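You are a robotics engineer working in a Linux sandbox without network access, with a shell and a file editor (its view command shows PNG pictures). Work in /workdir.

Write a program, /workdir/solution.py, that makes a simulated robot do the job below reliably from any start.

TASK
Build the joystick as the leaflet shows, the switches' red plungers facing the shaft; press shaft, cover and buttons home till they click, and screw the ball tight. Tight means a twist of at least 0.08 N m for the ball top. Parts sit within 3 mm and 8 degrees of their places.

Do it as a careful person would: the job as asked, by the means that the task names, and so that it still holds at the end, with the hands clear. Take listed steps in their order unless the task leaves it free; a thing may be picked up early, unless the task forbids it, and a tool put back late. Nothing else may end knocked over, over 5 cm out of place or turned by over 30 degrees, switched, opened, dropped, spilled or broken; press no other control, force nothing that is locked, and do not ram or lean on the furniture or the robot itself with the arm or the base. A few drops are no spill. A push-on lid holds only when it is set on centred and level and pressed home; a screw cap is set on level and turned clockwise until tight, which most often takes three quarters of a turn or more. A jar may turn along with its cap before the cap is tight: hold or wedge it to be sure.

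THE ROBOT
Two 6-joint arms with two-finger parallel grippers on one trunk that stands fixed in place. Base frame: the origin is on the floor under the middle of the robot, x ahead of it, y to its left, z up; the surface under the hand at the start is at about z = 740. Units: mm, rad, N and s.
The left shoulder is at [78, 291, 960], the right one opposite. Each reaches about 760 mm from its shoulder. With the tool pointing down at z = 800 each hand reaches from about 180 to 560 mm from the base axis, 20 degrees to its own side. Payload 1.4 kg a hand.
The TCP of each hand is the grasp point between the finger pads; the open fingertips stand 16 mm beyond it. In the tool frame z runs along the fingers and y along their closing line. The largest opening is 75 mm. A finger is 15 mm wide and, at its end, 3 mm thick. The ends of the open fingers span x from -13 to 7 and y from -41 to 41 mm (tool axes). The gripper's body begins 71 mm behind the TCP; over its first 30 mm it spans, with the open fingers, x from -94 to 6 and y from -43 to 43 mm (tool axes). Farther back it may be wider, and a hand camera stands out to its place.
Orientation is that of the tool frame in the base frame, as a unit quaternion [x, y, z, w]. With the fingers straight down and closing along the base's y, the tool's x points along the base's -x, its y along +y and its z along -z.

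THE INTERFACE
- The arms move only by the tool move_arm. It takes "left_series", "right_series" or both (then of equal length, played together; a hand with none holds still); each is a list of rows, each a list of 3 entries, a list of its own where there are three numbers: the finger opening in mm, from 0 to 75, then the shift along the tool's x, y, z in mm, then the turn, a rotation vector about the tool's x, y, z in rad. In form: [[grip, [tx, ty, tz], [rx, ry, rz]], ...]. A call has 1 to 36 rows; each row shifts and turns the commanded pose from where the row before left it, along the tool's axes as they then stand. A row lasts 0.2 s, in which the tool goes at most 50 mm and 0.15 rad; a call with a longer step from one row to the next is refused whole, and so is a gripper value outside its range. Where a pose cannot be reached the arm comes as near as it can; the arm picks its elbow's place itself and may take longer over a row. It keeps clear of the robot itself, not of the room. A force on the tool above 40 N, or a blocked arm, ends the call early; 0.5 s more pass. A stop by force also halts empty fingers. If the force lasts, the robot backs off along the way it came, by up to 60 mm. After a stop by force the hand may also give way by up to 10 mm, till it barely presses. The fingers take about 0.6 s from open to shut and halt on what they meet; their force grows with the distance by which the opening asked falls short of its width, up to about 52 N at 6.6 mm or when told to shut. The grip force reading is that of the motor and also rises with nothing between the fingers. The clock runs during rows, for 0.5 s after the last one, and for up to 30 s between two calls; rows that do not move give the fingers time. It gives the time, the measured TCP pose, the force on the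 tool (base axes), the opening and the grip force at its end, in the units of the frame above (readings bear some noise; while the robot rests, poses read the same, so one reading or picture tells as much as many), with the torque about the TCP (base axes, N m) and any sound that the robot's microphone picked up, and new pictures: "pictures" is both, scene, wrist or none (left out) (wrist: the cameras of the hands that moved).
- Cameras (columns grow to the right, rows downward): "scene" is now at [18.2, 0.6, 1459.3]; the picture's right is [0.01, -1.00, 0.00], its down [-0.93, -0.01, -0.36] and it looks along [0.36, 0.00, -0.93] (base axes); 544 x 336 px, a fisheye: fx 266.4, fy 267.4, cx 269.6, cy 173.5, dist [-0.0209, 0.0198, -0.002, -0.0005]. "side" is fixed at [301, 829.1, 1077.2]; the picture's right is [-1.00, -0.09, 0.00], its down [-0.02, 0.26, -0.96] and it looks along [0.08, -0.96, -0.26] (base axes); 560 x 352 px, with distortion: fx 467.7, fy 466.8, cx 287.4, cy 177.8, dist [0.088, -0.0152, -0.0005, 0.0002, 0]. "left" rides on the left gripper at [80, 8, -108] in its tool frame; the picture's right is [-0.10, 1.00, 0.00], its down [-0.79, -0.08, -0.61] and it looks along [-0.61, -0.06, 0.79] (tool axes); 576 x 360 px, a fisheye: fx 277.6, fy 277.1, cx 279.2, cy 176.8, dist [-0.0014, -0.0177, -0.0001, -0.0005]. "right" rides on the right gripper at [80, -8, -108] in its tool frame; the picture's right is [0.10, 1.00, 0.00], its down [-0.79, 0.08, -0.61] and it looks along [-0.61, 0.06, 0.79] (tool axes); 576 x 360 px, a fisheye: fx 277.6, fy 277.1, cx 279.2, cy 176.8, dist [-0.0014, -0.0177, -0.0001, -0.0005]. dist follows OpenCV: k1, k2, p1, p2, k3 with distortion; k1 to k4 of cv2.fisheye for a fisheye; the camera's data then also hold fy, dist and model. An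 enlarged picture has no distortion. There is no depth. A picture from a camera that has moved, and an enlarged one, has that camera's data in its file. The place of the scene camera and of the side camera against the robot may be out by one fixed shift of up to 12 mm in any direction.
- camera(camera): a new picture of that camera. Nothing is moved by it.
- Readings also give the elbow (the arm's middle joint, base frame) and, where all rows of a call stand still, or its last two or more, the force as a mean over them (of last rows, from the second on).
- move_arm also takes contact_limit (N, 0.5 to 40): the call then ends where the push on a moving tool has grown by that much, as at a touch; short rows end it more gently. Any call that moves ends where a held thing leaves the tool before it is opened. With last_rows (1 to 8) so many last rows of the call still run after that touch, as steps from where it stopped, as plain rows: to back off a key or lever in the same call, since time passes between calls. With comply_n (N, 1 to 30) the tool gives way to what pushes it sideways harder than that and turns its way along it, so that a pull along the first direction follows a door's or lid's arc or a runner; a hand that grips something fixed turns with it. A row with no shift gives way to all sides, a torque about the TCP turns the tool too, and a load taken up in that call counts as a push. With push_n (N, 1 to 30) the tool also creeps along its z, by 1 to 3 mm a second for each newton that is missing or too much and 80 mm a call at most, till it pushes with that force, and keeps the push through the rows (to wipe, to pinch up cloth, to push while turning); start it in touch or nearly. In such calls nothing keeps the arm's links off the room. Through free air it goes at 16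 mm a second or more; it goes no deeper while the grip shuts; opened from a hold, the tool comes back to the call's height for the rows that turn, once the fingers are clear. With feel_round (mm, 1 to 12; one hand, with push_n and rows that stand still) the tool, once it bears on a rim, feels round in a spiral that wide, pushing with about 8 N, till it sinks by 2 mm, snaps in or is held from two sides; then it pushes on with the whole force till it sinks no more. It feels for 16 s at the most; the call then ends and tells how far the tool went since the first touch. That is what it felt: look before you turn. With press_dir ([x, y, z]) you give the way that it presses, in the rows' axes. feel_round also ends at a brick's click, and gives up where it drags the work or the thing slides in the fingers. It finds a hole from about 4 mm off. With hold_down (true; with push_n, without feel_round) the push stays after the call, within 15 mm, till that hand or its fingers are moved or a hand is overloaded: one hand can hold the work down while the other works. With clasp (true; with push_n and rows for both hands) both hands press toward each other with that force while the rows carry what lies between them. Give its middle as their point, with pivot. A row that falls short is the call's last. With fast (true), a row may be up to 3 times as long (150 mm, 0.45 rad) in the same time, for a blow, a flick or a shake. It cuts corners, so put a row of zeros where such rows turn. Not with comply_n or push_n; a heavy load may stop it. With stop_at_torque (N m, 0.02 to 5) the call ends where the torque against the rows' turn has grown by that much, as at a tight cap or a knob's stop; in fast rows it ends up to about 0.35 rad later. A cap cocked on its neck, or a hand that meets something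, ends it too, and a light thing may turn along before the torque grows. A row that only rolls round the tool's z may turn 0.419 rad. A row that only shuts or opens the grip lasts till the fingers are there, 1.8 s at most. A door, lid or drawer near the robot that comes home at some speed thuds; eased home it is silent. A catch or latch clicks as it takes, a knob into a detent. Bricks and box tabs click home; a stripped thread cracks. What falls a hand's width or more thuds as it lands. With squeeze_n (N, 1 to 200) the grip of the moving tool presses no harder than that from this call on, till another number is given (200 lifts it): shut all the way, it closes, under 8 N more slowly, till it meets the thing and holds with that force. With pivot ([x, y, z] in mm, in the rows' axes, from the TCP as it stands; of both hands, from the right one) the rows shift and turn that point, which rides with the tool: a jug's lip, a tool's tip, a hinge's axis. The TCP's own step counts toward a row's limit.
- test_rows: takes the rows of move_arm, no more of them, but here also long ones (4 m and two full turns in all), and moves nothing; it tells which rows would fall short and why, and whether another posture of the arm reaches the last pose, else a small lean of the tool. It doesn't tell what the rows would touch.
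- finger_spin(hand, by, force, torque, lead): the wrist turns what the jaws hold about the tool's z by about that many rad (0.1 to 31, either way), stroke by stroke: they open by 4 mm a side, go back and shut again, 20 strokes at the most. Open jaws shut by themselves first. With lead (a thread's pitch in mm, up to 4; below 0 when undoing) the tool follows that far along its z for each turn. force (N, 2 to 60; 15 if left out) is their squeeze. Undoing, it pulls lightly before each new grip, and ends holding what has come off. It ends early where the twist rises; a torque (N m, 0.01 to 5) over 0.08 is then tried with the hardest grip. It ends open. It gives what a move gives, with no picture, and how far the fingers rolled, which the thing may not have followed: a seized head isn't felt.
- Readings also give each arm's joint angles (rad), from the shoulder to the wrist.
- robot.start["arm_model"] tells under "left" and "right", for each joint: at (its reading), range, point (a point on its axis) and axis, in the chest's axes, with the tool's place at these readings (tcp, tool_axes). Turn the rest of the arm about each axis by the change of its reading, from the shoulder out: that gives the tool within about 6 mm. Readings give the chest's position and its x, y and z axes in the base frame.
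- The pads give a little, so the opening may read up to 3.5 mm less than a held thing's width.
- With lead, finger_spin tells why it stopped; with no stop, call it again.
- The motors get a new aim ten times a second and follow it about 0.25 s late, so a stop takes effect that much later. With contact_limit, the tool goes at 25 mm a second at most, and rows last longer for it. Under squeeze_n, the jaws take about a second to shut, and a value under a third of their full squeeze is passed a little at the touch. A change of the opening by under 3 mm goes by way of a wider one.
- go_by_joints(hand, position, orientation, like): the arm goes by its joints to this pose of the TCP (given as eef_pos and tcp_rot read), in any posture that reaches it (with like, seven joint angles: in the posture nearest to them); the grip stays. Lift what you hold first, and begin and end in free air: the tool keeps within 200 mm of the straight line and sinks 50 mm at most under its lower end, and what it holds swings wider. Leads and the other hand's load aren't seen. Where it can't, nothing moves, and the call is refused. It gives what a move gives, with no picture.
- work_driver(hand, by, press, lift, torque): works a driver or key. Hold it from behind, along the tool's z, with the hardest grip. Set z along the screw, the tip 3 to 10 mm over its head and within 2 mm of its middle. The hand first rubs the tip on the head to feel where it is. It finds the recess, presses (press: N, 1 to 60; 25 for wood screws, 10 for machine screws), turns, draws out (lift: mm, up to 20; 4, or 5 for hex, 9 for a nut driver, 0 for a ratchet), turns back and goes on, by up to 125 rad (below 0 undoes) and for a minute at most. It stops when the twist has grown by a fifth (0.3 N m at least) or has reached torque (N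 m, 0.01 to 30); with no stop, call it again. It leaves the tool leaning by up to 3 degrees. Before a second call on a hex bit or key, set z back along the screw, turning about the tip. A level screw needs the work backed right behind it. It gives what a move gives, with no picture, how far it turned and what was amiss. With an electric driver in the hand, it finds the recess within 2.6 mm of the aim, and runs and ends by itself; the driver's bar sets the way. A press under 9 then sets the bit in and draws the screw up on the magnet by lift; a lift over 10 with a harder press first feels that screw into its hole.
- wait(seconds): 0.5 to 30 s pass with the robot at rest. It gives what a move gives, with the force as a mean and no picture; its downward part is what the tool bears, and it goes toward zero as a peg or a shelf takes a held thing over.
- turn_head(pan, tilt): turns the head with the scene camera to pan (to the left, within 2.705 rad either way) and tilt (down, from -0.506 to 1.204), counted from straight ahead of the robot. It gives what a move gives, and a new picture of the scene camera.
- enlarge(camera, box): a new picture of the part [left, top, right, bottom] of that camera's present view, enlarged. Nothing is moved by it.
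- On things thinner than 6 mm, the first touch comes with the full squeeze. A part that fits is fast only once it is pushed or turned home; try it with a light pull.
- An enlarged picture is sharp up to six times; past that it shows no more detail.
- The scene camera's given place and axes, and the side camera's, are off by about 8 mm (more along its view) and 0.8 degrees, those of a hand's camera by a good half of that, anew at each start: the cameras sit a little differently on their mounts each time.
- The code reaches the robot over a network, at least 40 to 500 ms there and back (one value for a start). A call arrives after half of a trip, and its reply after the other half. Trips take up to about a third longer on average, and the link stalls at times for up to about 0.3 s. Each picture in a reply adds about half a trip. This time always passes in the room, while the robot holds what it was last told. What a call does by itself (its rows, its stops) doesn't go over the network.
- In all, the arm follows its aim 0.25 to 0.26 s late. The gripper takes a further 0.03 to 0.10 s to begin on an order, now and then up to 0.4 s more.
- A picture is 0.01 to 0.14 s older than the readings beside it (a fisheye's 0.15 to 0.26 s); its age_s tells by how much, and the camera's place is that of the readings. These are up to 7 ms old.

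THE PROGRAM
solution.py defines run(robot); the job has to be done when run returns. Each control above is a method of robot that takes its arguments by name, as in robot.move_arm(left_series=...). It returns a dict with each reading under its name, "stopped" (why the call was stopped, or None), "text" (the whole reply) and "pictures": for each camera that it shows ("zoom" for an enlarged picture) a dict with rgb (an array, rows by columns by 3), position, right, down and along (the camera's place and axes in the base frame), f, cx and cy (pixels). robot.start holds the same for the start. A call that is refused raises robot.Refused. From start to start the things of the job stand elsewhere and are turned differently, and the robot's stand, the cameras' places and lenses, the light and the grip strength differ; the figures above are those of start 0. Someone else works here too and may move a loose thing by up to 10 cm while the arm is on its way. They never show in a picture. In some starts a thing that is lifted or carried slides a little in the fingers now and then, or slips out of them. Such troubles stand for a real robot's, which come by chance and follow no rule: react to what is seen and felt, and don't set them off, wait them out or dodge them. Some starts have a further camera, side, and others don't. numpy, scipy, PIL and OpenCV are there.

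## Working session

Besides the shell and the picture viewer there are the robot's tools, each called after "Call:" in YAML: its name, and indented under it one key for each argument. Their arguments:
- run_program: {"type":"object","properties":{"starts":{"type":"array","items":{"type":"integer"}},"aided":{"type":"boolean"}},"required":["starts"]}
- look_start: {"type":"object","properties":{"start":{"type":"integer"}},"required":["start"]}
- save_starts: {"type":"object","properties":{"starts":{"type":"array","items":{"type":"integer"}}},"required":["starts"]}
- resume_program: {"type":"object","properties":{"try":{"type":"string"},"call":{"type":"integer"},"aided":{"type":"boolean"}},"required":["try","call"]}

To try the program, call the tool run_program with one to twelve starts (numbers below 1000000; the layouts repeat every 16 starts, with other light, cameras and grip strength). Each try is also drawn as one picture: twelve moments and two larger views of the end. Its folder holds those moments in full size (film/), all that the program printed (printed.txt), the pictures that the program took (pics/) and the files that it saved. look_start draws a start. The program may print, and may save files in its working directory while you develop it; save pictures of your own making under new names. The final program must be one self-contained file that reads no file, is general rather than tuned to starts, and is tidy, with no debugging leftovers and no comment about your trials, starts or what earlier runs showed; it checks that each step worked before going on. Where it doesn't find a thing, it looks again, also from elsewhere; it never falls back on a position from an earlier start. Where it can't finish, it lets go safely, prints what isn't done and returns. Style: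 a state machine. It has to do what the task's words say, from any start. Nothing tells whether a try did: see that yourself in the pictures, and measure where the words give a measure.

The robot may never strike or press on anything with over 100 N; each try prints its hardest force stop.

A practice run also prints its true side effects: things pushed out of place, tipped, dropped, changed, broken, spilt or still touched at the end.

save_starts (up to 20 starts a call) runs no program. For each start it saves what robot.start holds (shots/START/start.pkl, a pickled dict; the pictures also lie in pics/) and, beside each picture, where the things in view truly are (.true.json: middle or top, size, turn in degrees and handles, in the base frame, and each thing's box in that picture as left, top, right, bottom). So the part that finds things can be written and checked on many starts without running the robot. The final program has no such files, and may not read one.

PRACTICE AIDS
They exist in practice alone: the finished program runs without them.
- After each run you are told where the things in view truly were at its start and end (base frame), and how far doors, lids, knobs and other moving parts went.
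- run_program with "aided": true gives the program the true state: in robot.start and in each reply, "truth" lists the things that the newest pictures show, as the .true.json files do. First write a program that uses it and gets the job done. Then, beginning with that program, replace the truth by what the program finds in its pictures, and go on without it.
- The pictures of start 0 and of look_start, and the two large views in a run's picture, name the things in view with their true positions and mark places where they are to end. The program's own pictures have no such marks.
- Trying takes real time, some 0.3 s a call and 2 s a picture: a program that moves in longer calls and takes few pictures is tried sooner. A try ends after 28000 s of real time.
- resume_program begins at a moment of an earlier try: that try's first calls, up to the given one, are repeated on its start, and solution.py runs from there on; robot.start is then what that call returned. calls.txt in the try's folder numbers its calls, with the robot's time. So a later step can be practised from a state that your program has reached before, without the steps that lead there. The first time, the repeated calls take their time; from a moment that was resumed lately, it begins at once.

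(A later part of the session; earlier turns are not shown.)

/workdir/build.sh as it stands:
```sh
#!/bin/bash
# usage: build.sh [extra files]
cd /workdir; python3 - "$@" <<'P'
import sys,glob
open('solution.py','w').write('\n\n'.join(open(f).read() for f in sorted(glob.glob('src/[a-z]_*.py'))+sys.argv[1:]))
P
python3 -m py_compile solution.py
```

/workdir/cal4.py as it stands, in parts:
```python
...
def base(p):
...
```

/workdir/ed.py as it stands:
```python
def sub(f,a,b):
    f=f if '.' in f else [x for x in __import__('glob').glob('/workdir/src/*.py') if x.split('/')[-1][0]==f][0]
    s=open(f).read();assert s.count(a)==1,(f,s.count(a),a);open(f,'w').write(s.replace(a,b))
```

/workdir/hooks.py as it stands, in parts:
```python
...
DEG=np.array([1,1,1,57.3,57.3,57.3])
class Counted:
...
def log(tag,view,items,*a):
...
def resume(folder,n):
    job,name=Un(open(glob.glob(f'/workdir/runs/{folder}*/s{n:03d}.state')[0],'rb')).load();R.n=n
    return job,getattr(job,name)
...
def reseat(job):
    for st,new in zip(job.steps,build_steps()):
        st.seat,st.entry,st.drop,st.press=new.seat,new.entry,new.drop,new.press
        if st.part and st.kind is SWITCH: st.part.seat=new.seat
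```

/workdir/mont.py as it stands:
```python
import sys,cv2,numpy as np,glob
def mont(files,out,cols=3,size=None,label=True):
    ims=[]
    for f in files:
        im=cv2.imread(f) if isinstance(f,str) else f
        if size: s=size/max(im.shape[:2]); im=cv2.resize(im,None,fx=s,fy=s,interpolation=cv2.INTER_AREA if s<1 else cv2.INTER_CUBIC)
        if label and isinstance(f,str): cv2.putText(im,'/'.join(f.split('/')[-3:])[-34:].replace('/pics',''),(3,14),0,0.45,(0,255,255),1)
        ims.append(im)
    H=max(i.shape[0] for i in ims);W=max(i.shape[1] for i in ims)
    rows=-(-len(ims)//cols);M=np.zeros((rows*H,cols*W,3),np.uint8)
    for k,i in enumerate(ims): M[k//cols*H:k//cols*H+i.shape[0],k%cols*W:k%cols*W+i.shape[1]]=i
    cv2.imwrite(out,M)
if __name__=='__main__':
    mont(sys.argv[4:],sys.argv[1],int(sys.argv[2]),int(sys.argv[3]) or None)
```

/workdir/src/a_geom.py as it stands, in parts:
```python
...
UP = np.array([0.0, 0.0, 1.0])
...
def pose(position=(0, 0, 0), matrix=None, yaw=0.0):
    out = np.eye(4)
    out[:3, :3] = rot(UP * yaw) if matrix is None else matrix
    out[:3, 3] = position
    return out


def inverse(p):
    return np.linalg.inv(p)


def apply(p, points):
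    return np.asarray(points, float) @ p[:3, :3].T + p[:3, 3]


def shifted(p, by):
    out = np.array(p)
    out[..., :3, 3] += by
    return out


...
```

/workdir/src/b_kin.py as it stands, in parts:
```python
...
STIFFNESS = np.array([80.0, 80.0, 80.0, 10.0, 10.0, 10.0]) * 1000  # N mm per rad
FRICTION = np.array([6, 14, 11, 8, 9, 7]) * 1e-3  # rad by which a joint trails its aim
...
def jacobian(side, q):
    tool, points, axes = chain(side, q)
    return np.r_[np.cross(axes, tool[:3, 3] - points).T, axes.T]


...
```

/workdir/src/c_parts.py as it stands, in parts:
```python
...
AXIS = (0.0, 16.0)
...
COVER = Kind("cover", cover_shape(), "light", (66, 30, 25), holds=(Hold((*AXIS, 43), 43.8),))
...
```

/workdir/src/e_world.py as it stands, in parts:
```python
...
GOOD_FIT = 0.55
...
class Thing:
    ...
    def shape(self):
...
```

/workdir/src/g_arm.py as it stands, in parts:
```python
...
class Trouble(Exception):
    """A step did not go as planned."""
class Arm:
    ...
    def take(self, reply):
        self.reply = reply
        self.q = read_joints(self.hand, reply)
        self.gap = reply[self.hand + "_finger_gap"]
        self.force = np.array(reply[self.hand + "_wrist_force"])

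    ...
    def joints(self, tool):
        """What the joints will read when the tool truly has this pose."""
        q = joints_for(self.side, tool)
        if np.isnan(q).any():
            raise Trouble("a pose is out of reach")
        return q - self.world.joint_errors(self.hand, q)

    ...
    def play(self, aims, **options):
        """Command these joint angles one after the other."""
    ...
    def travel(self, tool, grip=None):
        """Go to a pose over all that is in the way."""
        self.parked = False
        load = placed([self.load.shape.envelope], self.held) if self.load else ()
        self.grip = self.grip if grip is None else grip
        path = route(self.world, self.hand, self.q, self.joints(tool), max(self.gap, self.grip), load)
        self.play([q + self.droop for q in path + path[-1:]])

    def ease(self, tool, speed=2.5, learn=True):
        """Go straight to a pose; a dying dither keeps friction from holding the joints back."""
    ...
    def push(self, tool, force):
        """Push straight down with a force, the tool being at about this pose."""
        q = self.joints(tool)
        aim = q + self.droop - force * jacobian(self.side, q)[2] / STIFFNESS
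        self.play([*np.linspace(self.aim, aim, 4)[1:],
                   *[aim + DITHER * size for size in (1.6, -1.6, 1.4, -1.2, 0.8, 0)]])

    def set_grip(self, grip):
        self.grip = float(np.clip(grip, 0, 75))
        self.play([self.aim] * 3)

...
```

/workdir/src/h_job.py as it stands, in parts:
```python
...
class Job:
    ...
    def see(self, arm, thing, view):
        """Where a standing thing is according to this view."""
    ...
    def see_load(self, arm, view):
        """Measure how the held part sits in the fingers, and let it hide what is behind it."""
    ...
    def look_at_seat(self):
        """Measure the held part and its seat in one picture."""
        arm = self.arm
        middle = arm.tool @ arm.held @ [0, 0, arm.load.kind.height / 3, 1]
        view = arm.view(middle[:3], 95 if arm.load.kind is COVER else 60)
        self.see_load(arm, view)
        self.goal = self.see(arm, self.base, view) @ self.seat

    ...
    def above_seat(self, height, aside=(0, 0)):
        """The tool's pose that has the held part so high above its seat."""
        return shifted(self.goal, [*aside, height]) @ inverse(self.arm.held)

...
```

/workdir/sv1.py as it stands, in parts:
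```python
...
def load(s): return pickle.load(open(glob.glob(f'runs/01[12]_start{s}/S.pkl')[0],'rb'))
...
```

```bash
cd /workdir && ls runs/022_start0 runs/022_start0/film pics start0/pics; cat runs/022_start0/calls.txt | sed -n 140,160p | cut -c1-200; python3 -c "
import json
d=json.load(open([f for f in __import__('glob').glob('shots/0/pics/*scene.true.json')][0]))
for t in (d if isinstance(d,list) else d['things']): print({k:v for k,v in t.items() if k not in ('box',)})
" | cut -c1-330
```

```text
pics:
all.png
c16.png
c18.png
c19.png
c22.png
c27.png
c29.png
m.png
m2.png
m3.png

runs/022_start0:
calls.txt
film
film.png
pics
printed.txt
s115.state
s118.state
s120.state
s123.state
s125.state
s126.state
s134.state
s135.state
s142.state
s144.state
s147.state
s154.state
s156.state
s157.state
s164.state
s165.state
s170.state
s172.state
s174.state
s176.state
s177.state
s185.state
s186.state
solution.py
v116_load.jpg
v116_load.pkl
v116_see.jpg
v116_see.pkl
v118_load.jpg
v118_load.pkl
v118_see.jpg
v118_see.pkl
v123_load.jpg
v123_load.pkl
v123_see.jpg
v123_see.pkl
v126_check.jpg
v126_check.pkl
v126_see.jpg
v126_see.pkl
v129_see.jpg
v129_see.pkl
v131_see.jpg
v131_see.pkl
v136_load.jpg
v136_load.pkl
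v136_see.jpg
v136_see.pkl
v138_load.jpg
v138_load.pkl
v138_see.jpg
v138_see.pkl
v140_load.jpg
v140_load.pkl
v140_see.jpg
v140_see.pkl
v142_load.jpg
v142_load.pkl
v142_see.jpg
v142_see.pkl
v147_load.jpg
v147_load.pkl
v147_see.jpg
v147_see.pkl
v154_load.jpg
v154_load.pkl
v154_see.jpg
v154_see.pkl
v157_check.jpg
v157_check.pkl
v157_see.jpg
v157_see.pkl
v159_see.jpg
v159_see.pkl
v161_see.jpg
v161_see.pkl
v166_load.jpg
v166_load.pkl
v166_see.jpg
v166_see.pkl
v168_load.jpg
v168_load.pkl
v168_see.jpg
v168_see.pkl
v170_load.jpg
v170_load.pkl
v170_see.jpg
v170_see.pkl
v174_load.jpg
v174_load.pkl
v174_see.jpg
v174_see.pkl
v177_check.jpg
v177_check.pkl
v177_see.jpg
v177_see.pkl
v180_see.jpg
v180_see.pkl
v182_see.jpg
v182_see.pkl
v187_load.jpg
v187_load.pkl
v187_see.jpg
v187_see.pkl
v189_load.jpg
v189_load.pkl
v189_see.jpg
v189_see.pkl
v191_load.jpg
v191_load.pkl
v191_see.jpg
v191_see.pkl

runs/022_start0/film:
00_271s.png
01_288s.png
02_308s.png
03_325s.png
04_347s.png
05_366s.png
06_366s.png
07_390s.png
08_414s.png
09_437s.png
10_464s.png
11_474s.png

start0/pics:
000_left.json
000_left.png
000_right.json
000_right.png
000_scene.json
000_scene.png
000_side.json
000_side.png
140 337.1 s enlarge
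141 341.5 s move_arm
142 341.6 s enlarge
143 346.6 s move_arm
144 348.9 s move_arm
145 351.8 s move_arm
146 354.2 s move_arm
147 354.3 s enlarge
148 359.0 s move_arm
149 361.4 s move_arm
150 363.9 s move_arm
151 366.4 s move_arm
152 368.8 s move_arm
153 371.2 s move_arm
154 371.2 s enlarge
155 374.4 s move_arm
156 377.2 s move_arm
157 377.3 s enlarge
158 389.6 s move_arm
159 389.6 s enlarge
160 393.8 s move_arm
{'name': 'joystick base', 'centre': [356.0, 22.0, 756.0], 'size': [96.0, 132.0, 33.0], 'yaw': -113.0, 'tilt': 0, 'foot_top_z': [740.0, 773.0]}
{'name': 'micro switch', 'centre': [246.0, -57.0, 745.0], 'size': [34.0, 20.0, 10.0], 'yaw': 68.0, 'tilt': 0, 'foot_top_z': [740.0, 750.0]}
{'name': 'micro switch', 'centre': [225.0, -131.0, 745.0], 'size': [34.0, 20.0, 10.0], 'yaw': 61.0, 'tilt': 0, 'foot_top_z': [740.0, 750.0]}
{'name': 'micro switch', 'centre': [498.0, 88.0, 745.0], 'size': [34.0, 20.0, 10.0], 'yaw': 84.0, 'tilt': 0, 'foot_top_z': [740.0, 750.0]}
{'name': 'micro switch', 'centre': [212.0, 12.0, 745.0], 'size': [34.0, 20.0, 10.0], 'yaw': -93.0, 'tilt': 0, 'foot_top_z': [740.0, 750.0]}
{'name': 'actuator ring', 'centre': [476.0, -25.0, 746.0], 'size': [23.0, 23.0, 12.0], 'yaw': -29.0, 'tilt': 0, 'foot_top_z': [740.0, 752.0]}
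{'name': 'dust sleeve', 'centre': [334.0, -97.0, 756.0], 'size': [38.0, 38.0, 32.0], 'yaw': -6.0, 'tilt': 0, 'foot_top_z': [740.0, 771.0]}
{'name': 'steel shaft', 'centre': [411.0, -91.0, 791.0], 'size': [10.0, 10.0, 90.0], 'yaw': -89.0, 'tilt': 0, 'foot_top_z': [746.0, 836.0]}
{'name': 'joystick cover', 'centre': [430.0, 205.0, 764.0], 'size': [96.0, 132.0, 49.0], 'yaw': 142.0, 'tilt': 0, 'foot_top_z': [740.0, 789.0]}
{'name': 'fire button', 'centre': [231.0, 74.0, 754.0], 'size': [29.0, 29.0, 29.0], 'yaw': -118.0, 'tilt': 0, 'foot_top_z': [740.0, 769.0]}
{'name': 'fire button', 'centre': [248.0, 221.0, 754.0], 'size': [29.0, 29.0, 29.0], 'yaw': -172.0, 'tilt': 0, 'foot_top_z': [740.0, 769.0]}
{'name': 'ball top', 'centre': [296.0, -184.0, 757.0], 'size': [34.0, 34.0, 33.0], 'yaw': 57.0, 'tilt': 0, 'foot_top_z': [740.0, 773.0]}
{'name': 'parts holder', 'centre': [412.0, -118.0, 748.0], 'size': [100.0, 44.0, 17.0], 'yaw': -89.0, 'tilt': 0, 'foot_top_z': [740.0, 757.0]}
{'name': 'address label', 'centre': [463.0, 385.0, 815.0], 'size': [52.0, 78.0, 0.0], 'yaw': -90.0, 'tilt': 0, 'foot_top_z': [815.0, 816.0]}
{'name': 'label feeder', 'centre': [507.0, 385.0, 777.0], 'size': [120.0, 118.0, 75.0], 'yaw': -90.0, 'tilt': 0, 'foot_top_z': [740.0, 815.0]}
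{'name': 'leaflet', 'centre': [657.0, 70.0, 873.0], 'size': [420.0, 193.0, 265.0], 'yaw': -96.0, 'tilt': 0, 'foot_top_z': [740.0, 1005.0]}
```

View /workdir/runs/022_start0/v191_see.jpg

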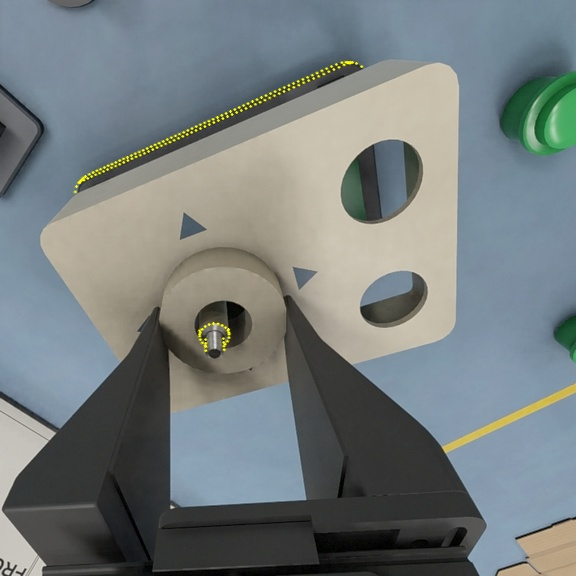

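```bash
cd /workdir && grep -h "heard" runs/*/printed.txt | sed 's/.*heard/heard/' | sort | uniq -c; python3 - <<'P'
from ed import sub
sub('g','''        self.take(robot.start)
''','''        self.sounds = ""
        self.take(robot.start)
''')
sub('g','''        self.force = np.array(reply[self.hand + "_wrist_force"])
''','''        self.force = np.array(reply[self.hand + "_wrist_force"])
        self.sounds += " ".join(line for line in reply["text"].splitlines() if "heard" in line)
''')
sub('h','''    def see(self, arm, thing, view):''','''    def see(self, arm, thing, view, least=GOOD_FIT):''')
sub('h','''        if fit.score < GOOD_FIT:
            raise Trouble(f"the {thing''','''        if fit.score < least:
            raise Trouble(f"the {thing''')
sub('h','''        self.seat = seat
        arm.travel(''','''        self.seat = seat
        arm.sounds = ""
        if step.kind is COVER:
            over = shifted(self.base.pose @ seat, UP * 104) @ inverse(arm.held)
            arm.travel(shifted(over, over[:3, 0] * [-45, -45, 0]))
            view = arm.view(self.base.pose[:3, 3], 90)
            self.see_load(arm, view)
            self.goal = self.see(arm, self.base, view) @ seat
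            arm.ease(self.above_seat(104), 8)
            arm.ease(self.above_seat(66), 8)
            self.look_at_seat()
            log("high", None, [], self.miss() * DEG)  #D
            arm.ease(self.above_seat(step.entry + 18), 4)
            return self.align
        arm.travel(''')
sub('h','''self.goal = self.see(arm, self.base, view) @ self.seat

    def miss''','''self.goal = self.see(arm, self.base, view, 0.4 if arm.load.kind is COVER else GOOD_FIT) @ self.seat

    def miss''')
sub('h','''        for force in (10, 16, 22, 28, 33):
            arm.push(tool, force)
            log("press", None, [], force, self.miss() * DEG, arm.force)  #D
            if "click" in arm.reply["text"]:
                break
''','''        for force in (8, 12, 16, 22, 28):
            if "snap" in arm.sounds or "click" in arm.sounds:
                break
            arm.push(tool, force)
            log("press", None, [], force, self.miss() * DEG, arm.force)  #D
''')
sub('h','''[1.2, 0.5, 0.06], [0.01''','''[1.2, 0.5, 1.0 if kind is COVER else 0.06], [0.01''')
sub('h','pose([0, 0, 13]), 25, press','pose([0, 0, 13]), 14, press')
P
cat > go.py <<'E'
def run(robot):
    global R
    R=Counted(robot);job,st=resume('022',185);reseat(job)
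    for a in job.arms.values(): a.sounds=''
    job.run(st)
E
./build.sh hooks.py go.py
```

```text
      1 heard: snap
```

Call:
resume_program:
  try: "022_start0"
  call: 185
  aided: true

```text
start 0: the program crashed; ended at 806 s after 133 calls; force stops 0; side effects: js ball is still touched; picture: runs/023_start0/film.png
truly, at the start (base frame, mm): joystick base middle [356.0, 22.0, 756.0], turned -113.0 degrees; micro switch middle [246.0, -57.0, 745.0], turned 68.0 degrees; micro switch middle [225.0, -131.0, 745.0], turned 61.0 degrees; micro switch middle [498.0, 88.0, 745.0], turned 84.0 degrees; micro switch middle [212.0, 12.0, 745.0], turned -93.0 degrees; actuator ring middle [476.0, -25.0, 746.0], turned -29.0 degrees; dust sleeve middle [334.0, -97.0, 756.0], turned -6.0 degrees; steel shaft middle [411.0, -91.0, 791.0], turned -89.0 degrees; joystick cover middle [430.0, 205.0, 764.0], turned 142.0 degrees; fire button middle [231.0, 74.0, 754.0], turned -118.0 degrees; fire button middle [248.0, 221.0, 754.0], turned -172.0 degrees; ball top middle [296.0, -184.0, 757.0], turned 57.0 degrees; parts holder middle [412.0, -118.0, 748.0], turned -89.0 degrees; address label middle [463.0, 385.0, 815.0], turned -90.0 degrees; label feeder middle [507.0, 385.0, 777.0], turned -90.0 degrees; leaflet middle [657.0, 70.0, 873.0], turned -96.0 degrees
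truly, at the end (base frame, mm): joystick base middle [357.0, 23.0, 756.0], turned -113.0 degrees; micro switch middle [392.0, 6.0, 769.0], turned -113.0 degrees; micro switch middle [352.0, 29.0, 769.0], turned 67.0 degrees; micro switch middle [360.0, -3.0, 769.0], turned 157.0 degrees; micro switch middle [383.0, 37.0, 769.0], turned -23.0 degrees; actuator ring middle [372.0, 17.0, 770.0], turned -96.0 degrees; dust sleeve middle [371.0, 17.0, 817.0], turned 63.0 degrees; steel shaft middle [371.0, 17.0, 797.0], turned -112.0 degrees; joystick cover middle [357.0, 23.0, 777.0], turned -113.0 degrees; fire button middle [325.0, 61.0, 783.0], turned 145.0 degrees; fire button middle [308.0, 20.0, 783.0], turned -179.0 degrees; ball top middle [371.0, 16.0, 861.0], turned 156.0 degrees; parts holder middle [412.0, -118.0, 748.0], turned -89.0 degrees; brown mailer right inner wall middle [324.0, 506.0, 741.0], turned to 0.0 degrees (shut 90.0, open 0.0); brown mailer right wall top middle [324.0, 535.0, 741.0], turned to 0.0 degrees (shut 90.0, open 0.0); brown mailer right front ear middle [247.0, 573.0, 741.0], turned to -0.0 degrees (shut 90.0, open 0.0)
truly, parts that move: brown mailer right inner wall turns from 90 (shut) to 0 (open) degrees: 0 at the start, 0 to 0 on the way, 0 at the end; brown mailer right wall top turns from 90 (shut) to 0 (open) degrees: 0 at the start, 0 to 0 on the way, 0 at the end; brown mailer right front ear turns from 90 (shut) to 0 (open) degrees: -0 at the start, -0 to -0 on the way, -0 at the end; brown mailer right outer wall turns from 90 (shut) to 0 (open) degrees: -0 at the start, -0 to -0 on the way, -0 at the end
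 0.1  0. ] [-0.2 -0.2  0.  -0.1  0.2  0. ]
286 see base 0.79 415 [-0.7  0.3  0.1  0.1  0.   0.2]
288 load ball 0.69 0.76 98 [ 0.2  0.   0.   0.  -0.   0. ] [-0.3  0.   0.6  0.   0.3 -0. ]
288 see base 0.82 383 [ 0.4 -0.7  0.3  0.1 -0.   0. ]
288 hover [-0.7  1.6 13.8  0.2  0.3  0.1] [ 0.  -0.8  3.7 -6.1 -0.1  5.2]
290 load ball 0.71 0.74 97 [-0.3  0.3  0.   0.1  0.1 -0. ] [ 0.8  0.1 -1.1  0.  -0.8  0. ]
290 see base 0.81 400 [ 0.2 -0.4  0.4  0.1 -0.1  0. ]
290 hover [-0.8 -0.  12.4 -0.1  0.2  0. ] [ 0.2 -3.9  4.2 -5.8 -1.9  4.6]
== insert call 290 clock 737 real 847
292 peck [-0.9 -0.2  8.  -0.1  0.2 -0.1] [-4.2 -6.1  0.4]
294 load ball 0.62 0.81 100 [ 0.5 -0.2  0.  -0.1 -0.1 -0. ] [-0.4 -0.2  1.1 -0.1  0.4  0. ]
294 see base 0.83 397 [ 0.2 -0.9  0.6  0.1 -0.1 -0. ]
296 peck [-0.9  0.6  8.  -0.1  0.2  0.1] [-0.1 -0.9  2.1]
298 load ball 0.67 0.75 97 [-0.4  0.2  0.   0.1  0.1 -0. ] [ 0.8 -0.1 -1.2 -0.  -0.8 -0. ]
298 see base 0.82 408 [ 0.1 -0.4  0.5  0.1 -0.   0. ]
300 peck [ 2.1  1.8 10.3  0.4 -0.3 -0.1] [3.5 4.2 2.9]
302 load ball 0.82 0.77 100 [-0.  -0.2  0.  -0.1  0.   0. ] [-0.6 -0.3  1.  -0.1  0.6  0. ]
302 see base 0.81 400 [ 0.3 -0.4  0.4  0.1 -0.   0. ]
304 peck [ 1.5  2.8 10.1  0.4 -0.3  0. ] [1.4 1.5 2.1]
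306 load ball 0.69 0.74 98 [ 0.1  0.1  0.   0.  -0.  -0. ] [-0.4  0.1  0.7  0.   0.4 -0. ]
306 see base 0.81 392 [ 0.8 -0.4  0.4  0.1  0.  -0.1]
308 peck [-1.2  1.2  8.3  0.  -0.   0.3] [0.8 1.2 2. ]
310 load ball 0.7 0.8 97 [ 0.   0.1  0.   0.  -0.  -0. ] [-0.4 -0.1  0.8 -0.   0.4  0. ]
310 see base 0.81 395 [ 0.3 -0.2  0.4  0.   0.   0. ]
312 peck [-0.6  0.3  8.3  0.1 -0.   0.1] [1.9 2.7 2.3]
314 load ball 0.68 0.74 98 [ 0.1 -0.3  0.  -0.1 -0.   0. ] [ 1.  -0.3 -1.2 -0.1 -1.  -0. ]
314 see base 0.79 395 [0.8 0.3 0.6 0.1 0.  0. ]
316 peck [-0.5  0.   8.1  0.1  0.1  0.2] [-2.  -2.3 -0.4]
318 load ball 0.82 0.74 97 [-0.2  0.3  0.   0.1  0.1 -0. ] [ 0.8  0.1 -1.1  0.1 -0.8  0. ]
318 see base 0.81 397 [ 0.8 -0.2  0.5  0.1  0.   0. ]
Traceback (most recent call last):
  File "solution.py", line 1674, in run
    job.run(st)
    ~~~~~~~^^^^
  File "solution.py", line 1373, in run
    state = state()
  File "solution.py", line 1560, in insert
    raise Trouble(f"the {step.name} does not go in")
<run_path>.Trouble: the ball does not go in
```

```bash
cd /workdir && head -120 runs/023_start0/printed.txt | cut -c1-150 | grep -v "^==" | grep -v " T \["; grep " T \[" runs/023_start0/printed.txt | tail -1
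```

```text
187 load cover 0.93 0.93 341 [ 0.2 -0.3  0.6  0.1  0.3 -0. ] [ 0.2 -0.3  0.6  0.1  0.3 -0. ]
187 see base 0.78 294 [-0.   2.1 -0.6  0.3  0.2  0.1]
190 load cover 0.97 0.97 576 [ 0.1  0.2 -0.  -0.   0.1 -0. ] [ 0.1  0.2 -0.  -0.   0.1 -0. ]
190 see base 0.84 141 [ 0.4  0.9  0.2 -0.1  0.   0.1]
190 high [-0.3 -0.3 65.6  0.4  0.1  0. ]
192 load cover 0.96 0.96 578 [-0.  -0.3 -0.   0.1 -0.   0.1] [-0.  -0.3 -0.   0.1 -0.   0.1]
192 see base 0.71 145 [ 0.2  1.   0.2 -0.1 -0.   0.2]
194 load cover 0.96 0.96 578 [ 0.1  0.   0.   0.   0.  -0.1] [ 0.1  0.   0.   0.   0.  -0.1]
194 see base 0.57 170 [1.6 0.4 0.1 0.  0.1 0.1]
194 hover [ 0.   0.1 20.9 -0.2 -0.3  0.1] [-0.   4.3 -2.  -2.5 -2.5  3.2]
196 peck [-1.   1.5  3.5  0.4  0.3  0.3] [ 0.3 -0.9 -0.3]
197 lowered [-0.5 -0.3  0.2  0.   0.   0. ] [-1.1  0.3  0.8]
   ! 198 move_arm heard: snap
199 load cover 0.94 0.94 576 [ 0.1  0.4  0.  -0.1 -0.  -0.1] [ 0.1  0.4  0.  -0.1 -0.  -0.1]
199 see base 0.94 180 [-0.4  0.3 -0.   0.2 -0.   0.1]
199 seen [ 0.6  0.6 -1.4  0.2  0.2 -0. ] [-1.6  2.2  3.9]
201 load cover 0.94 0.94 577 [-0.  -0.2  0.   0.   0.   0.1] [-0.  -0.2  0.   0.   0.   0.1]
201 see base 0.92 130 [ 0.1 -0.3 -0.1  0.1  0.1  0.3]
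201 seen [ 0.5  0.3 -1.1  0.2  0.2 -0.2] [ 2.2 -2.6  2.2]
204 see base 0.96 121 [0.1 0.1 0.5 0.  0.1 0.5]
204 check cover 0.96 [-0.5  0.3 -1.1 -0.3  0.1 -0.2]
204 plan button 1 left (0, 0, 28) 0.0 1.13 [247.5 222.9 740. ]
206 see button 0.8 167 [-0.4 -0.5 -1.3  0.1  0.1  0. ]
208 see button 0.76 171 [-0.4 -0.5 -1.2  0.2  0.2  0. ]
209 down [-0.5  0.1 -0.2  0.   0.1  0.1] [-1.4  5.4 -0.7 -2.5  0.1  3.2]
210 grip 20.4 21.8 [-0.5  0.3 -0.2  0.   0.1  0.2]
211 lifted 20.4 [ 0.7  0.3 -0.8]
213 load button 0.94 0.93 144 [ 0.2 -0.2  0.  -0.1 -0.  -0. ] [-0.2 -0.2  0.8 -0.   0.2  0. ]
213 see base 0.87 511 [ 1.  -1.6  0.  -0.2  0.1  0.1]
215 load button 0.9 0.9 146 [ 0.1  0.1  0.   0.  -0.   0. ] [-0.3  0.   1.   0.1  0.2 -0. ]
215 see base 0.87 476 [ 1.3 -0.8 -0.  -0.2  0.1  0.3]
215 hover [-2.5 -0.1 23.  -0.   0.2 -0.3] [ 0.   7.9 -4.  -2.   1.6  4. ]
217 load button 0.94 0.92 145 [-0.1  0.   0.  -0.1 -0.  -0. ] [-0.5 -0.   0.9 -0.1  0.2  0. ]
217 see base 0.86 471 [ 1.3 -0.2 -0.2 -0.1  0.1  0.4]
217 hover [-1.7  0.7 21.7  0.4  0.2 -0.1] [ 0.5  6.8 -4.7 -4.   2.1  4.6]
219 load button 0.92 0.92 143 [-0.  -0.   0.  -0.1  0.1 -0. ] [-0.4 -0.1  0.9 -0.1  0.3  0. ]
219 see base 0.87 483 [ 0.4 -0.3 -0.1 -0.1  0.1  0.2]
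219 hover [ 0.1 -0.7 20.9 -0.1  0.1  0. ] [ 1.1  5.5 -5.6 -1.7  3.4  4.4]
221 peck [-0.  -1.1 10.3 -0.  -0.1  0.1] [-3.9  4.2  0.2]
222 lowered [ 1.  -0.9  2.6 -0.2 -0.2  0.2] [ 0.1 -1.5  0.2]
   ! 223 move_arm heard: snap
224 load button 0.71 0.71 147 [ 0.5 -0.   0.   0.2  0.8 -0. ] [ 0.4 -0.1  0.6  0.2  1.3 -0. ]
224 see base 0.91 354 [ 0.9 -0.2 -0.5 -0.1  0.1  0.3]
224 seen [-0.1 -0.3 -1.1  0.3  0.5  0.1] [-1.8  1.4  2.6]
226 load button 0.7 0.72 149 [ 0.2 -0.1  0.   0.1  0.2 -0. ] [-0.  -0.1  0.7  0.1  0.6 -0. ]
226 see base 0.92 354 [ 1.1 -0.2 -0.1 -0.2  0.1  0.2]
226 seen [-0.2 -0.3 -1.1  0.4  0.8  0.2] [ 0.6 -2.4  1.4]
229 see base 0.89 198 [ 0.3 -1.   0.1 -0.   0.   0.1]
229 check button 1 0.76 [ 0.3  0.  -1.5 -0.5  0.4  0. ]
229 plan button 2 left (0, 0, 28) 0.0 1.59 [231.3  75.6 740. ]
231 see button 0.86 170 [ 1.3  2.4 -0.8  0.1  0.2  0. ]
233 see button 0.81 171 [-1.  -0.3 -0.5 -0.   0.1 -0. ]
234 down [ 0.8  0.3  0.4 -0.1 -0.1  0.3] [-0.   7.6 -4.6  1.5  1.   3. ]
235 grip 20.6 21.8 [ 0.9  0.2  0.5 -0.1 -0.2  0.3]
236 lifted 20.6 [ 0.3  0.3 -3.1]
238 load button 0.94 0.95 155 [ 0.6 -0.5  0.   0.5 -0.1  0. ] [ 0.5 -0.5  0.2  0.6  0.  -0. ]
238 see base 0.87 418 [ 1.6  0.5 -0.7 -0.1  0.1  0.1]
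240 load button 0.86 0.86 159 [ 0.  -0.3  0.   0.2  0.1  0. ] [-0.1 -0.3  0.2  0.2  0.1 -0. ]
240 see base 0.88 405 [ 1.3 -0.7 -0.3  0.1 -0.   0.2]
240 hover [ 1.5 -0.5 24.1 -0.5  0.1  0.4] [-0.9  9.2 -2.7  1.8  2.5  1.4]
242 load button 0.89 0.89 160 [-0.1 -0.1  0.   0.4 -0.1 -0. ] [-0.3 -0.1  0.3  0.4 -0.   0. ]
242 see base 0.91 380 [ 0.3 -0.4 -0.3  0.   0.1  0.1]
242 hover [-0.7  1.6 21.8  0.1  0.3  0.1] [-0.9  8.9 -4.2 -0.6  1.2  0.8]
244 load button 0.95 0.93 153 [-0.   0.1  0.   0.1 -0.3 -0. ] [-0.3  0.1  0.4  0.1 -0.3  0. ]
244 see base 0.89 380 [ 0.4 -0.2 -0.3  0.1  0.   0.2]
244 hover [-1.5  0.8 21.  -0.   0.1 -0.1] [-0.2  7.3 -5.6 -0.6  1.   0.9]
246 peck [ 0.9 -0.3 10.9 -0.  -0.1  0.2] [ 2.7 -1.7  0.9]
247 lowered [ 0.6 -0.5  2.2 -0.2 -0.2 -0.1] [ 0.7 -1.3  0. ]
   ! 248 move_arm heard: snap
249 load button 0.73 0.73 154 [ 0.4 -0.1 -0.  -0.1  0.8  0. ] [ 0.6 -0.1 -1.  -0.   0.4 -0. ]
249 see base 0.91 272 [ 0.2 -0.6 -0.5 -0.1  0.1 -0. ]
249 seen [ 0.1 -0.4 -1.9  0.2  0.6 -0. ] [-1.5  0.6  2.7]
251 load button 0.75 0.54 154 [ 0.   0.1 -0.   0.   0.1  0. ] [-6.9 -0.1  3.   0.   0.4 -0. ]
251 see base 0.89 271 [ 0.3 -0.7 -0.3 -0.1  0.1  0. ]
251 seen [ 0.1 -0.3 -1.9  0.3  0.7 -0.1] [-1.2  1.5  1. ]
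254 see base 0.85 157 [ 0.4 -0.2 -0.1  0.   0.1  0.1]
254 check button 2 0.77 [ 0.   0.1 -1.3 -0.2 -0.4  0. ]
254 plan sleeve right (0, 0, 22) 0.0 0.9 [335.9 -94.2 740. ]
257 see sleeve 0.92 343 [-0.   0.2 -0.8  0.1 -0.1  0. ]
259 see sleeve 0.91 342 [-0.7 -1.1 -1.   0.   0.2  0. ]
260 down [ 0.9  0.7  2.   0.1 -0.1  0. ] [ 0.6  1.6  1.7 -4.6  2.2  3.2]
261 down [-0.3 -0.9 -0.9 -0.2  0.1 -0.2] [ 1.2  0.6  0.9 -4.2  2.9  4.1]
262 grip 15.7 17 [-0.3 -0.9 -0.9 -0.2  0.1 -0.2]
263 lifted 15.7 [ 0.5  0.8 -3.1]
265 load sleeve 0.64 0.76 287 [ 0.8 -0.4  0.   0.3 -0.2  0. ] [ 0.2 -0.5  1.4  0.7  0.4 -0. ]
265 see base 0.93 462 [ 1.2  1.9  0.4  0.4 -0.3  0.1]
267 load sleeve 0.74 0.8 279 [0.1 0.  0.  0.2 0.1 0. ] [-0.1  0.1  0.6  0.2  0.6 -0. ]
267 see base 0.93 444 [ 1.  -0.3  0.3  0.1 -0.1 -0.2]
   T [('joystick base', [356.0, 22.0, 756.0], -113.0, 0, [740.0, 773.0]), ('micro switch', [391.0, 5.0, 769.0], -114.0, 0, [764.0, 774.0]), ('micro switch', [351.0, 28.0, 769.0], 67.0, 0, [764.0, 774.0]), ('micro switch', [360.0, -4.0, 769.0], 157.0, 0, [764.0, 774.0]), ('micro switch', [383.0, 36.0, 769.0], -24.0, 0, [764.0, 774.0]), ('actuator ring', [371.0, 16.0, 770.0], -95.0, 0, [764.0, 776.0]), ('dust sleeve', [371.0, 16.0, 817.0], 62.0, 0, [801.0, 833.0]), ('steel shaft', [371.0, 16.0, 797.0], -112.0, 0, [752.0, 843.0]), ('joystick cover', [356.0, 22.0, 777.0], -113.0, 0, [752.0, 801.0]), ('fire button', [324.0, 60.0, 783.0], 145.0, 0, [768.0, 797.0]), ('fire button', [307.0, 19.0, 783.0], -179.0, 0, [768.0, 797.0])]
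```

View /workdir/runs/023_start0/film.png

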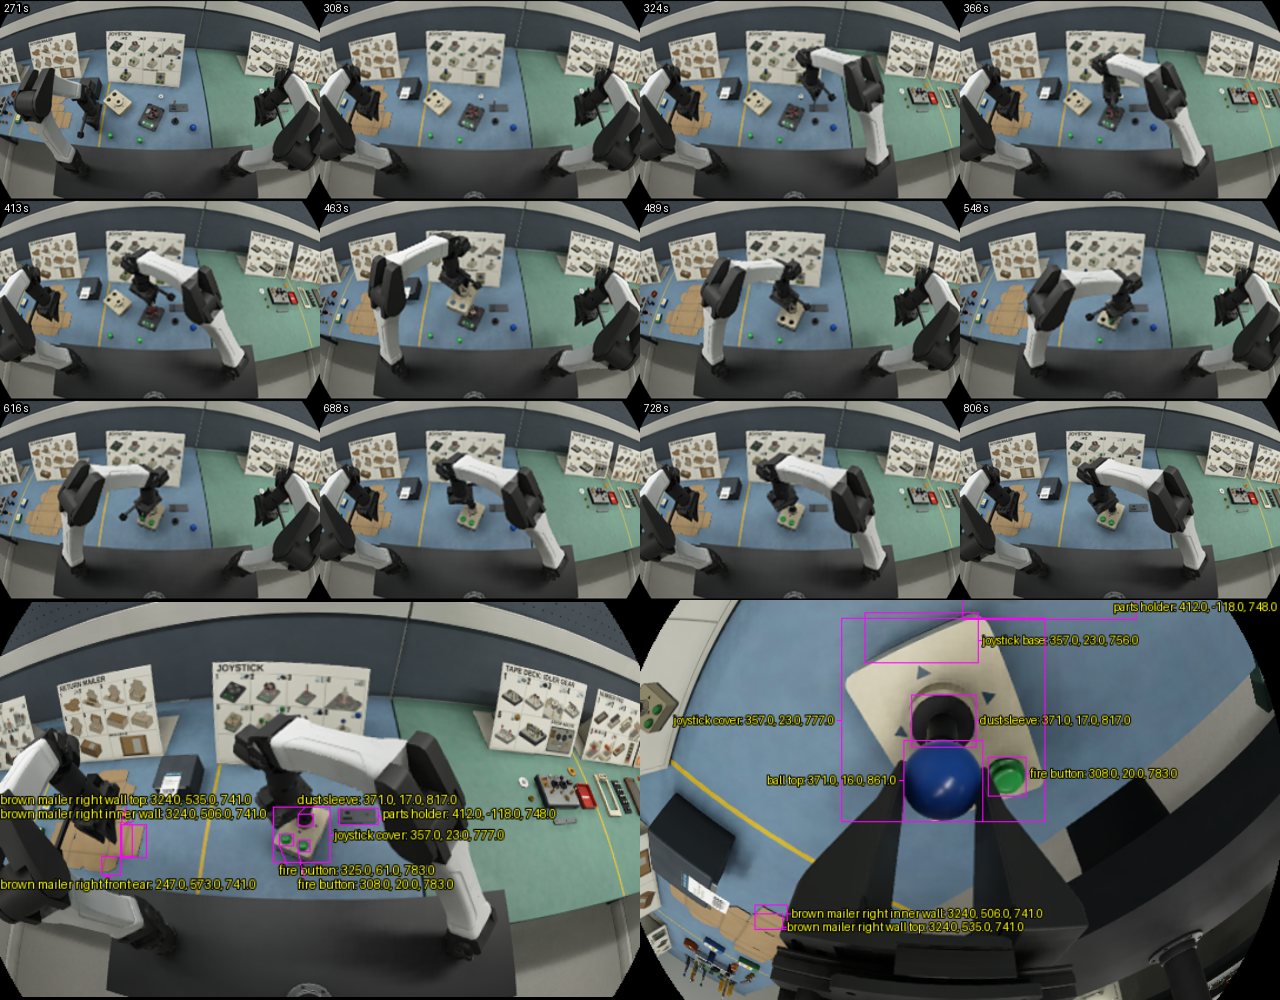

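```bash
cd /workdir
python3 - <<'P'
from ed import sub
sub('h','pose([0, 0, 13]), 14, press','pose([0, 0, 12]), 15, press')
sub('h','pose([*hole, 29.5]), 17.5','pose([*hole, 28]), 18.5')
sub('h','pose([*AXIS, 62]), 41','pose([*AXIS, 61]), 42')
P
cat > go.py <<'E'
def run(robot):
    global R
    R=Counted(robot);job,st=resume('023',290);R.n=292
    arm=job.arm;arm.take(robot.start);print(arm.hand,arm.q,job.miss()*DEG)
    for k in range(5):
        r=R.finger_spin(hand=arm.hand,by=12,force=15,lead=1.0,torque=0.12)
        arm.take(r);print(arm.q,job.miss()*DEG,arm.force,arm.gap,r[arm.hand+'_torque'],r['clock'])
        view=arm.view(apply(arm.tool,arm.held[:3,3]),60);log('spin',view,[]);print([(t['name'],t['centre'],t['yaw'],t['tilt']) for t in R.truth if t['name'] in('ball top','joystick base')])
        if 'tight' in r['text'] : break
E
./build.sh hooks.py go.py; grep -n "^29[0-3] " runs/023_start0/calls.txt; head -3 runs/023_start0/calls.txt;  tail -3 runs/023_start0/calls.txt
```

```text
290:290 737.2 s enlarge
291:291 741.5 s move_arm
292:292 743.9 s move_arm
293:293 746.8 s move_arm
1 1.5 s go_by_joints
2 2.7 s move_arm
3 2.8 s enlarge
316 802.8 s move_arm
317 805.6 s move_arm
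318 805.7 s enlarge
```

Call:
resume_program:
  try: "023_start0"
  call: 292
  aided: true

```text
start 0: the program ran to its end; ended at 874 s after 10 calls; force stops 0; side effects: none; picture: runs/024_start0/film.png
truly, at the start (base frame, mm): joystick base middle [356.0, 22.0, 756.0], turned -113.0 degrees; micro switch middle [246.0, -57.0, 745.0], turned 68.0 degrees; micro switch middle [225.0, -131.0, 745.0], turned 61.0 degrees; micro switch middle [498.0, 88.0, 745.0], turned 84.0 degrees; micro switch middle [212.0, 12.0, 745.0], turned -93.0 degrees; actuator ring middle [476.0, -25.0, 746.0], turned -29.0 degrees; dust sleeve middle [334.0, -97.0, 756.0], turned -6.0 degrees; steel shaft middle [411.0, -91.0, 791.0], turned -89.0 degrees; joystick cover middle [430.0, 205.0, 764.0], turned 142.0 degrees; fire button middle [231.0, 74.0, 754.0], turned -118.0 degrees; fire button middle [248.0, 221.0, 754.0], turned -172.0 degrees; ball top middle [296.0, -184.0, 757.0], turned 57.0 degrees; parts holder middle [412.0, -118.0, 748.0], turned -89.0 degrees; address label middle [463.0, 385.0, 815.0], turned -90.0 degrees; label feeder middle [507.0, 385.0, 777.0], turned -90.0 degrees; leaflet middle [657.0, 70.0, 873.0], turned -96.0 degrees
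truly, at the end (base frame, mm): joystick base middle [356.0, 23.0, 756.0], turned -113.0 degrees; micro switch middle [390.0, 5.0, 769.0], turned -113.0 degrees; micro switch middle [351.0, 29.0, 769.0], turned 67.0 degrees; micro switch middle [359.0, -3.0, 769.0], turned 157.0 degrees; micro switch middle [382.0, 36.0, 769.0], turned -23.0 degrees; actuator ring middle [371.0, 17.0, 770.0], turned -96.0 degrees; dust sleeve middle [371.0, 17.0, 817.0], turned 89.0 degrees; steel shaft middle [371.0, 17.0, 797.0], turned -112.0 degrees; joystick cover middle [356.0, 23.0, 777.0], turned -113.0 degrees; fire button middle [324.0, 60.0, 783.0], turned 145.0 degrees; fire button middle [303.0, 18.0, 794.0], turned -172.0 degrees; ball top middle [371.0, 17.0, 857.0], turned -45.0 degrees; parts holder middle [412.0, -118.0, 748.0], turned -89.0 degrees; brown mailer right inner wall middle [324.0, 506.0, 741.0], turned to 0.0 degrees (shut 90.0, open 0.0); brown mailer right wall top middle [324.0, 535.0, 741.0], turned to 0.0 degrees (shut 90.0, open 0.0); brown mailer right front ear middle [247.0, 573.0, 741.0], turned to -0.0 degrees (shut 90.0, open 0.0)
truly, parts that move: brown mailer right inner wall turns from 90 (shut) to 0 (open) degrees: 0 at the start, 0 to 0 on the way, 0 at the end; brown mailer right outer wall turns from 90 (shut) to 0 (open) degrees: -0 at the start, -0 to -0 on the way, -0 at the end; brown mailer right front ear turns from 90 (shut) to 0 (open) degrees: -0 at the start, -0 to -0 on the way, -0 at the end; brown mailer right wall top turns from 90 (shut) to 0 (open) degrees: 0 at the start, 0 to 0 on the way, 0 at the end
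right [0.9 0.8 1.2 1.2 0.  1.3] [-0.5 -0.4  7.9 -0.1  0.  -0. ]
   ! 293 finger_spin fingers rolled: 3.543 | strokes: 5 | stopped: the arm has no room for the strokes
[ 0.7  0.7  1.4  1.1  0.  -2. ] [ -2.2  -4.   -6.8   2.7   1.9 157.6] [ 6.3  4.5 -0.1] 32.6 [0.08, 0.05, 0.07] 780.3
294 spin
[('joystick base', [356.0, 23.0, 756.0], -113.0, 0), ('ball top', [371.0, 16.0, 857.0], -46.0, 0)]
   ! 295 finger_spin fingers rolled: 0.052 | strokes: 3 | stopped: the arm has no room for the strokes
[ 0.7  0.7  1.4  1.1  0.  -2. ] [ -2.   -8.8 -20.1   3.1   2.8 155. ] [3.1 2.  0.2] 30.9 [0.01, -0.06, 0.05] 807.6
296 spin
[('joystick base', [356.0, 23.0, 756.0], -113.0, 0), ('ball top', [371.0, 16.0, 857.0], -46.0, 0)]
   ! 297 finger_spin fingers rolled: 0.052 | strokes: 3 | stopped: the arm has no room for the strokes
[ 0.7  0.7  1.4  1.1  0.  -2.1] [ -1.4 -14.2 -32.5   3.7   3.1 154.1] [3.7 4.4 0.4] 28.5 [-0.07, 0.0, 0.01] 836.6
298 spin
[('joystick base', [356.0, 22.0, 756.0], -113.0, 0), ('ball top', [371.0, 16.0, 857.0], -47.0, 0)]
   ! 299 finger_spin fingers rolled: 0.035 | strokes: 2 | stopped: the grip shut on nothing
[ 0.7  0.7  1.5  1.1 -0.  -2. ] [ -9.5 -30.9 -40.3   4.6   7.3 153.9] [-1.4 -1.4  0.3] 0.1 [0.02, -0.05, 0.01] 871.2
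300 spin
[('joystick base', [356.0, 23.0, 756.0], -113.0, 0), ('ball top', [371.0, 17.0, 857.0], -45.0, 0)]
   ! 301 finger_spin fingers rolled: 0.0 | strokes: 0 | stopped: the jaws are shut, and hold nothing
[ 0.7  0.7  1.5  1.1 -0.  -2. ] [ -9.4 -30.8 -40.4   4.5   7.2 153.9] [0.4 0.  0.1] 0.1 [0.02, -0.01, 0.0] 873.5
302 spin
[('joystick base', [356.0, 23.0, 756.0], -113.0, 0), ('ball top', [371.0, 17.0, 857.0], -45.0, 0)]
```

```bash
cd /workdir && ls runs/024_start0 runs/024_start0/film; python3 mont.py pics/m2.png 5 300 runs/024_start0/v*spin.jpg
```

```text
runs/024_start0:
calls.txt
film
film.png
pics
printed.txt
solution.py
v294_spin.jpg
v294_spin.pkl
v296_spin.jpg
v296_spin.pkl
v298_spin.jpg
v298_spin.pkl
v300_spin.jpg
v300_spin.pkl
v302_spin.jpg
v302_spin.pkl

runs/024_start0/film:
00_456s.png
01_483s.png
02_518s.png
03_548s.png
04_583s.png
05_616s.png
06_652s.png
07_688s.png
08_724s.png
09_780s.png
10_837s.png
11_874s.png
```

View /workdir/pics/m2.png

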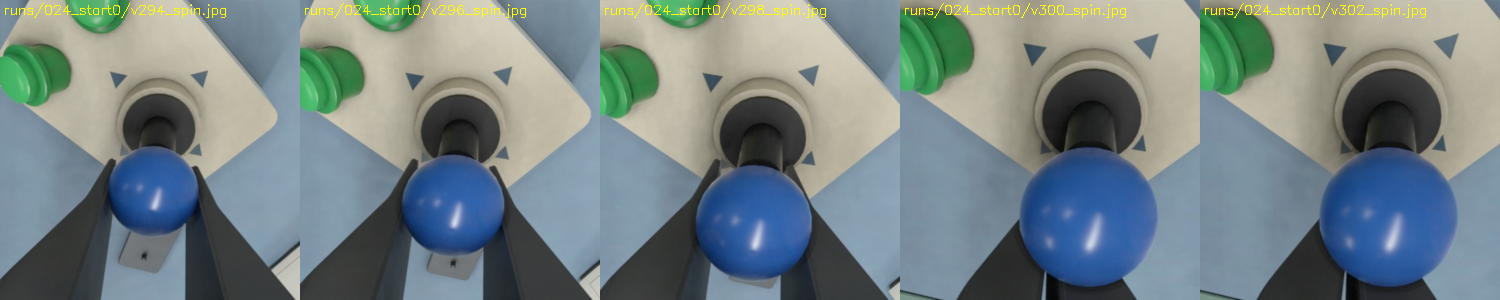

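```bash
cd /workdir && python3 - <<'P'
import cv2,glob,numpy as np
fs=sorted(glob.glob('runs/024_start0/film/*'))[4:10]
print(cv2.imread(fs[0]).shape)
ims=[]
for f in fs:
    im=cv2.imread(f);h,w=im.shape[:2];c=im[int(h*.42):int(h*.75),int(w*.36):int(w*.6)]
    ims.append(cv2.resize(c,(260,230),interpolation=cv2.INTER_CUBIC))
cv2.imwrite('pics/m2.png',np.hstack(ims))
P
diff <(head -292 runs/023_start0/calls.txt) <(head -292 runs/024_start0/calls.txt) | head
```

```text
(400, 640, 3)
187c187
< 187 462.8 s enlarge
---
> 187 462.7 s enlarge
195,242c195,242
< 195 488.7 s move_arm
< 196 491.1 s move_arm
< 197 493.9 s move_arm
< 198 496.3 s move_arm
< 199 496.4 s enlarge
```

View /workdir/pics/m2.png

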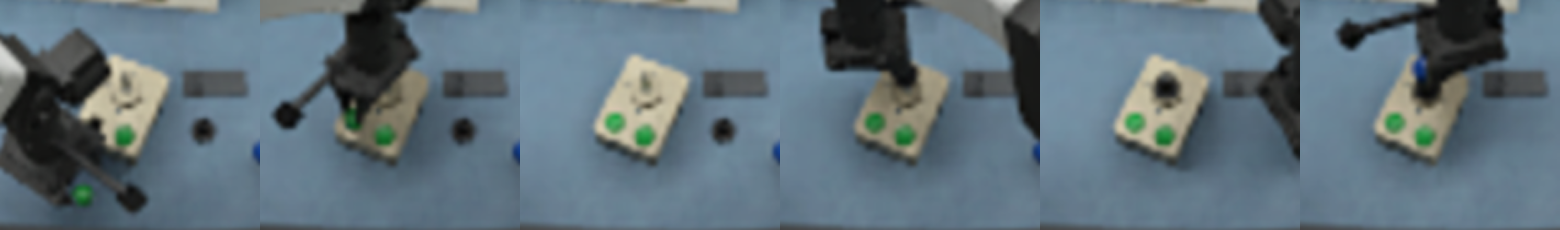

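```bash
cd /workdir
cat > go.py <<'E'
def run(robot):
    global R
    R=Counted(robot);job,st=resume('023',290);R.n=292
    arm=job.arm;arm.take(robot.start)
    t0=job.above_seat(8);arm.aim=arm.joints(job.above_seat(7))+arm.droop-2.5*jacobian(arm.side,arm.q)[2]/STIFFNESS
    ax=job.goal[:3,3]
    def at(a,dz=0): return shifted(pose(ax)@pose(yaw=-a)@pose(-ax)@t0,UP*dz)
    def show(tag):
        view=arm.view(apply(arm.tool,arm.held[:3,3]),60)
        J=jacobian(arm.side,arm.q);w=np.linalg.solve(J.T,STIFFNESS*(arm.aim-arm.droop-arm.q))
        print(tag,round(arm.q[5],2),job.miss()[:3],arm.force,arm.reply[arm.hand+'_torque'],arm.gap,w,(arm.aim-arm.q)*1e3,[(t['centre'],t['yaw'],t['tilt']) for t in R.truth if t['name'] in('ball top','joystick base')],flush=True)
    def arc(a,b,dz,force,sign):
        n=math.ceil(abs(b-a)/0.09)
        qs=np.array([arm.joints(at(x,dz)) for x in np.linspace(a,b,n+1)])
        d=np.gradient(qs,axis=0)
        arm.play([q+arm.droop+np.clip(e/0.003,-1,1)*FRICTION*0.7-force*jacobian(arm.side,q)[2]/STIFFNESS for q,e in zip(qs[1:],d[1:])])
    dz=0
    for k in range(4):
        for a in np.arange(6)*0.5:
            arc(a,a+0.5,dz,4,1);show(f'{k} {a+.5}')
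            b=[t for t in R.truth if t['name']=='joystick base']
            if b and abs(b[0]['yaw']+113)>20: return
        dz=job.miss()[2]-8
        arm.set_grip(50);arc(3,0,dz,0,-1);arm.ease(at(0,dz));show('open');arm.set_grip(0)
E
./build.sh hooks.py go.py
```

```text
(no output)
```

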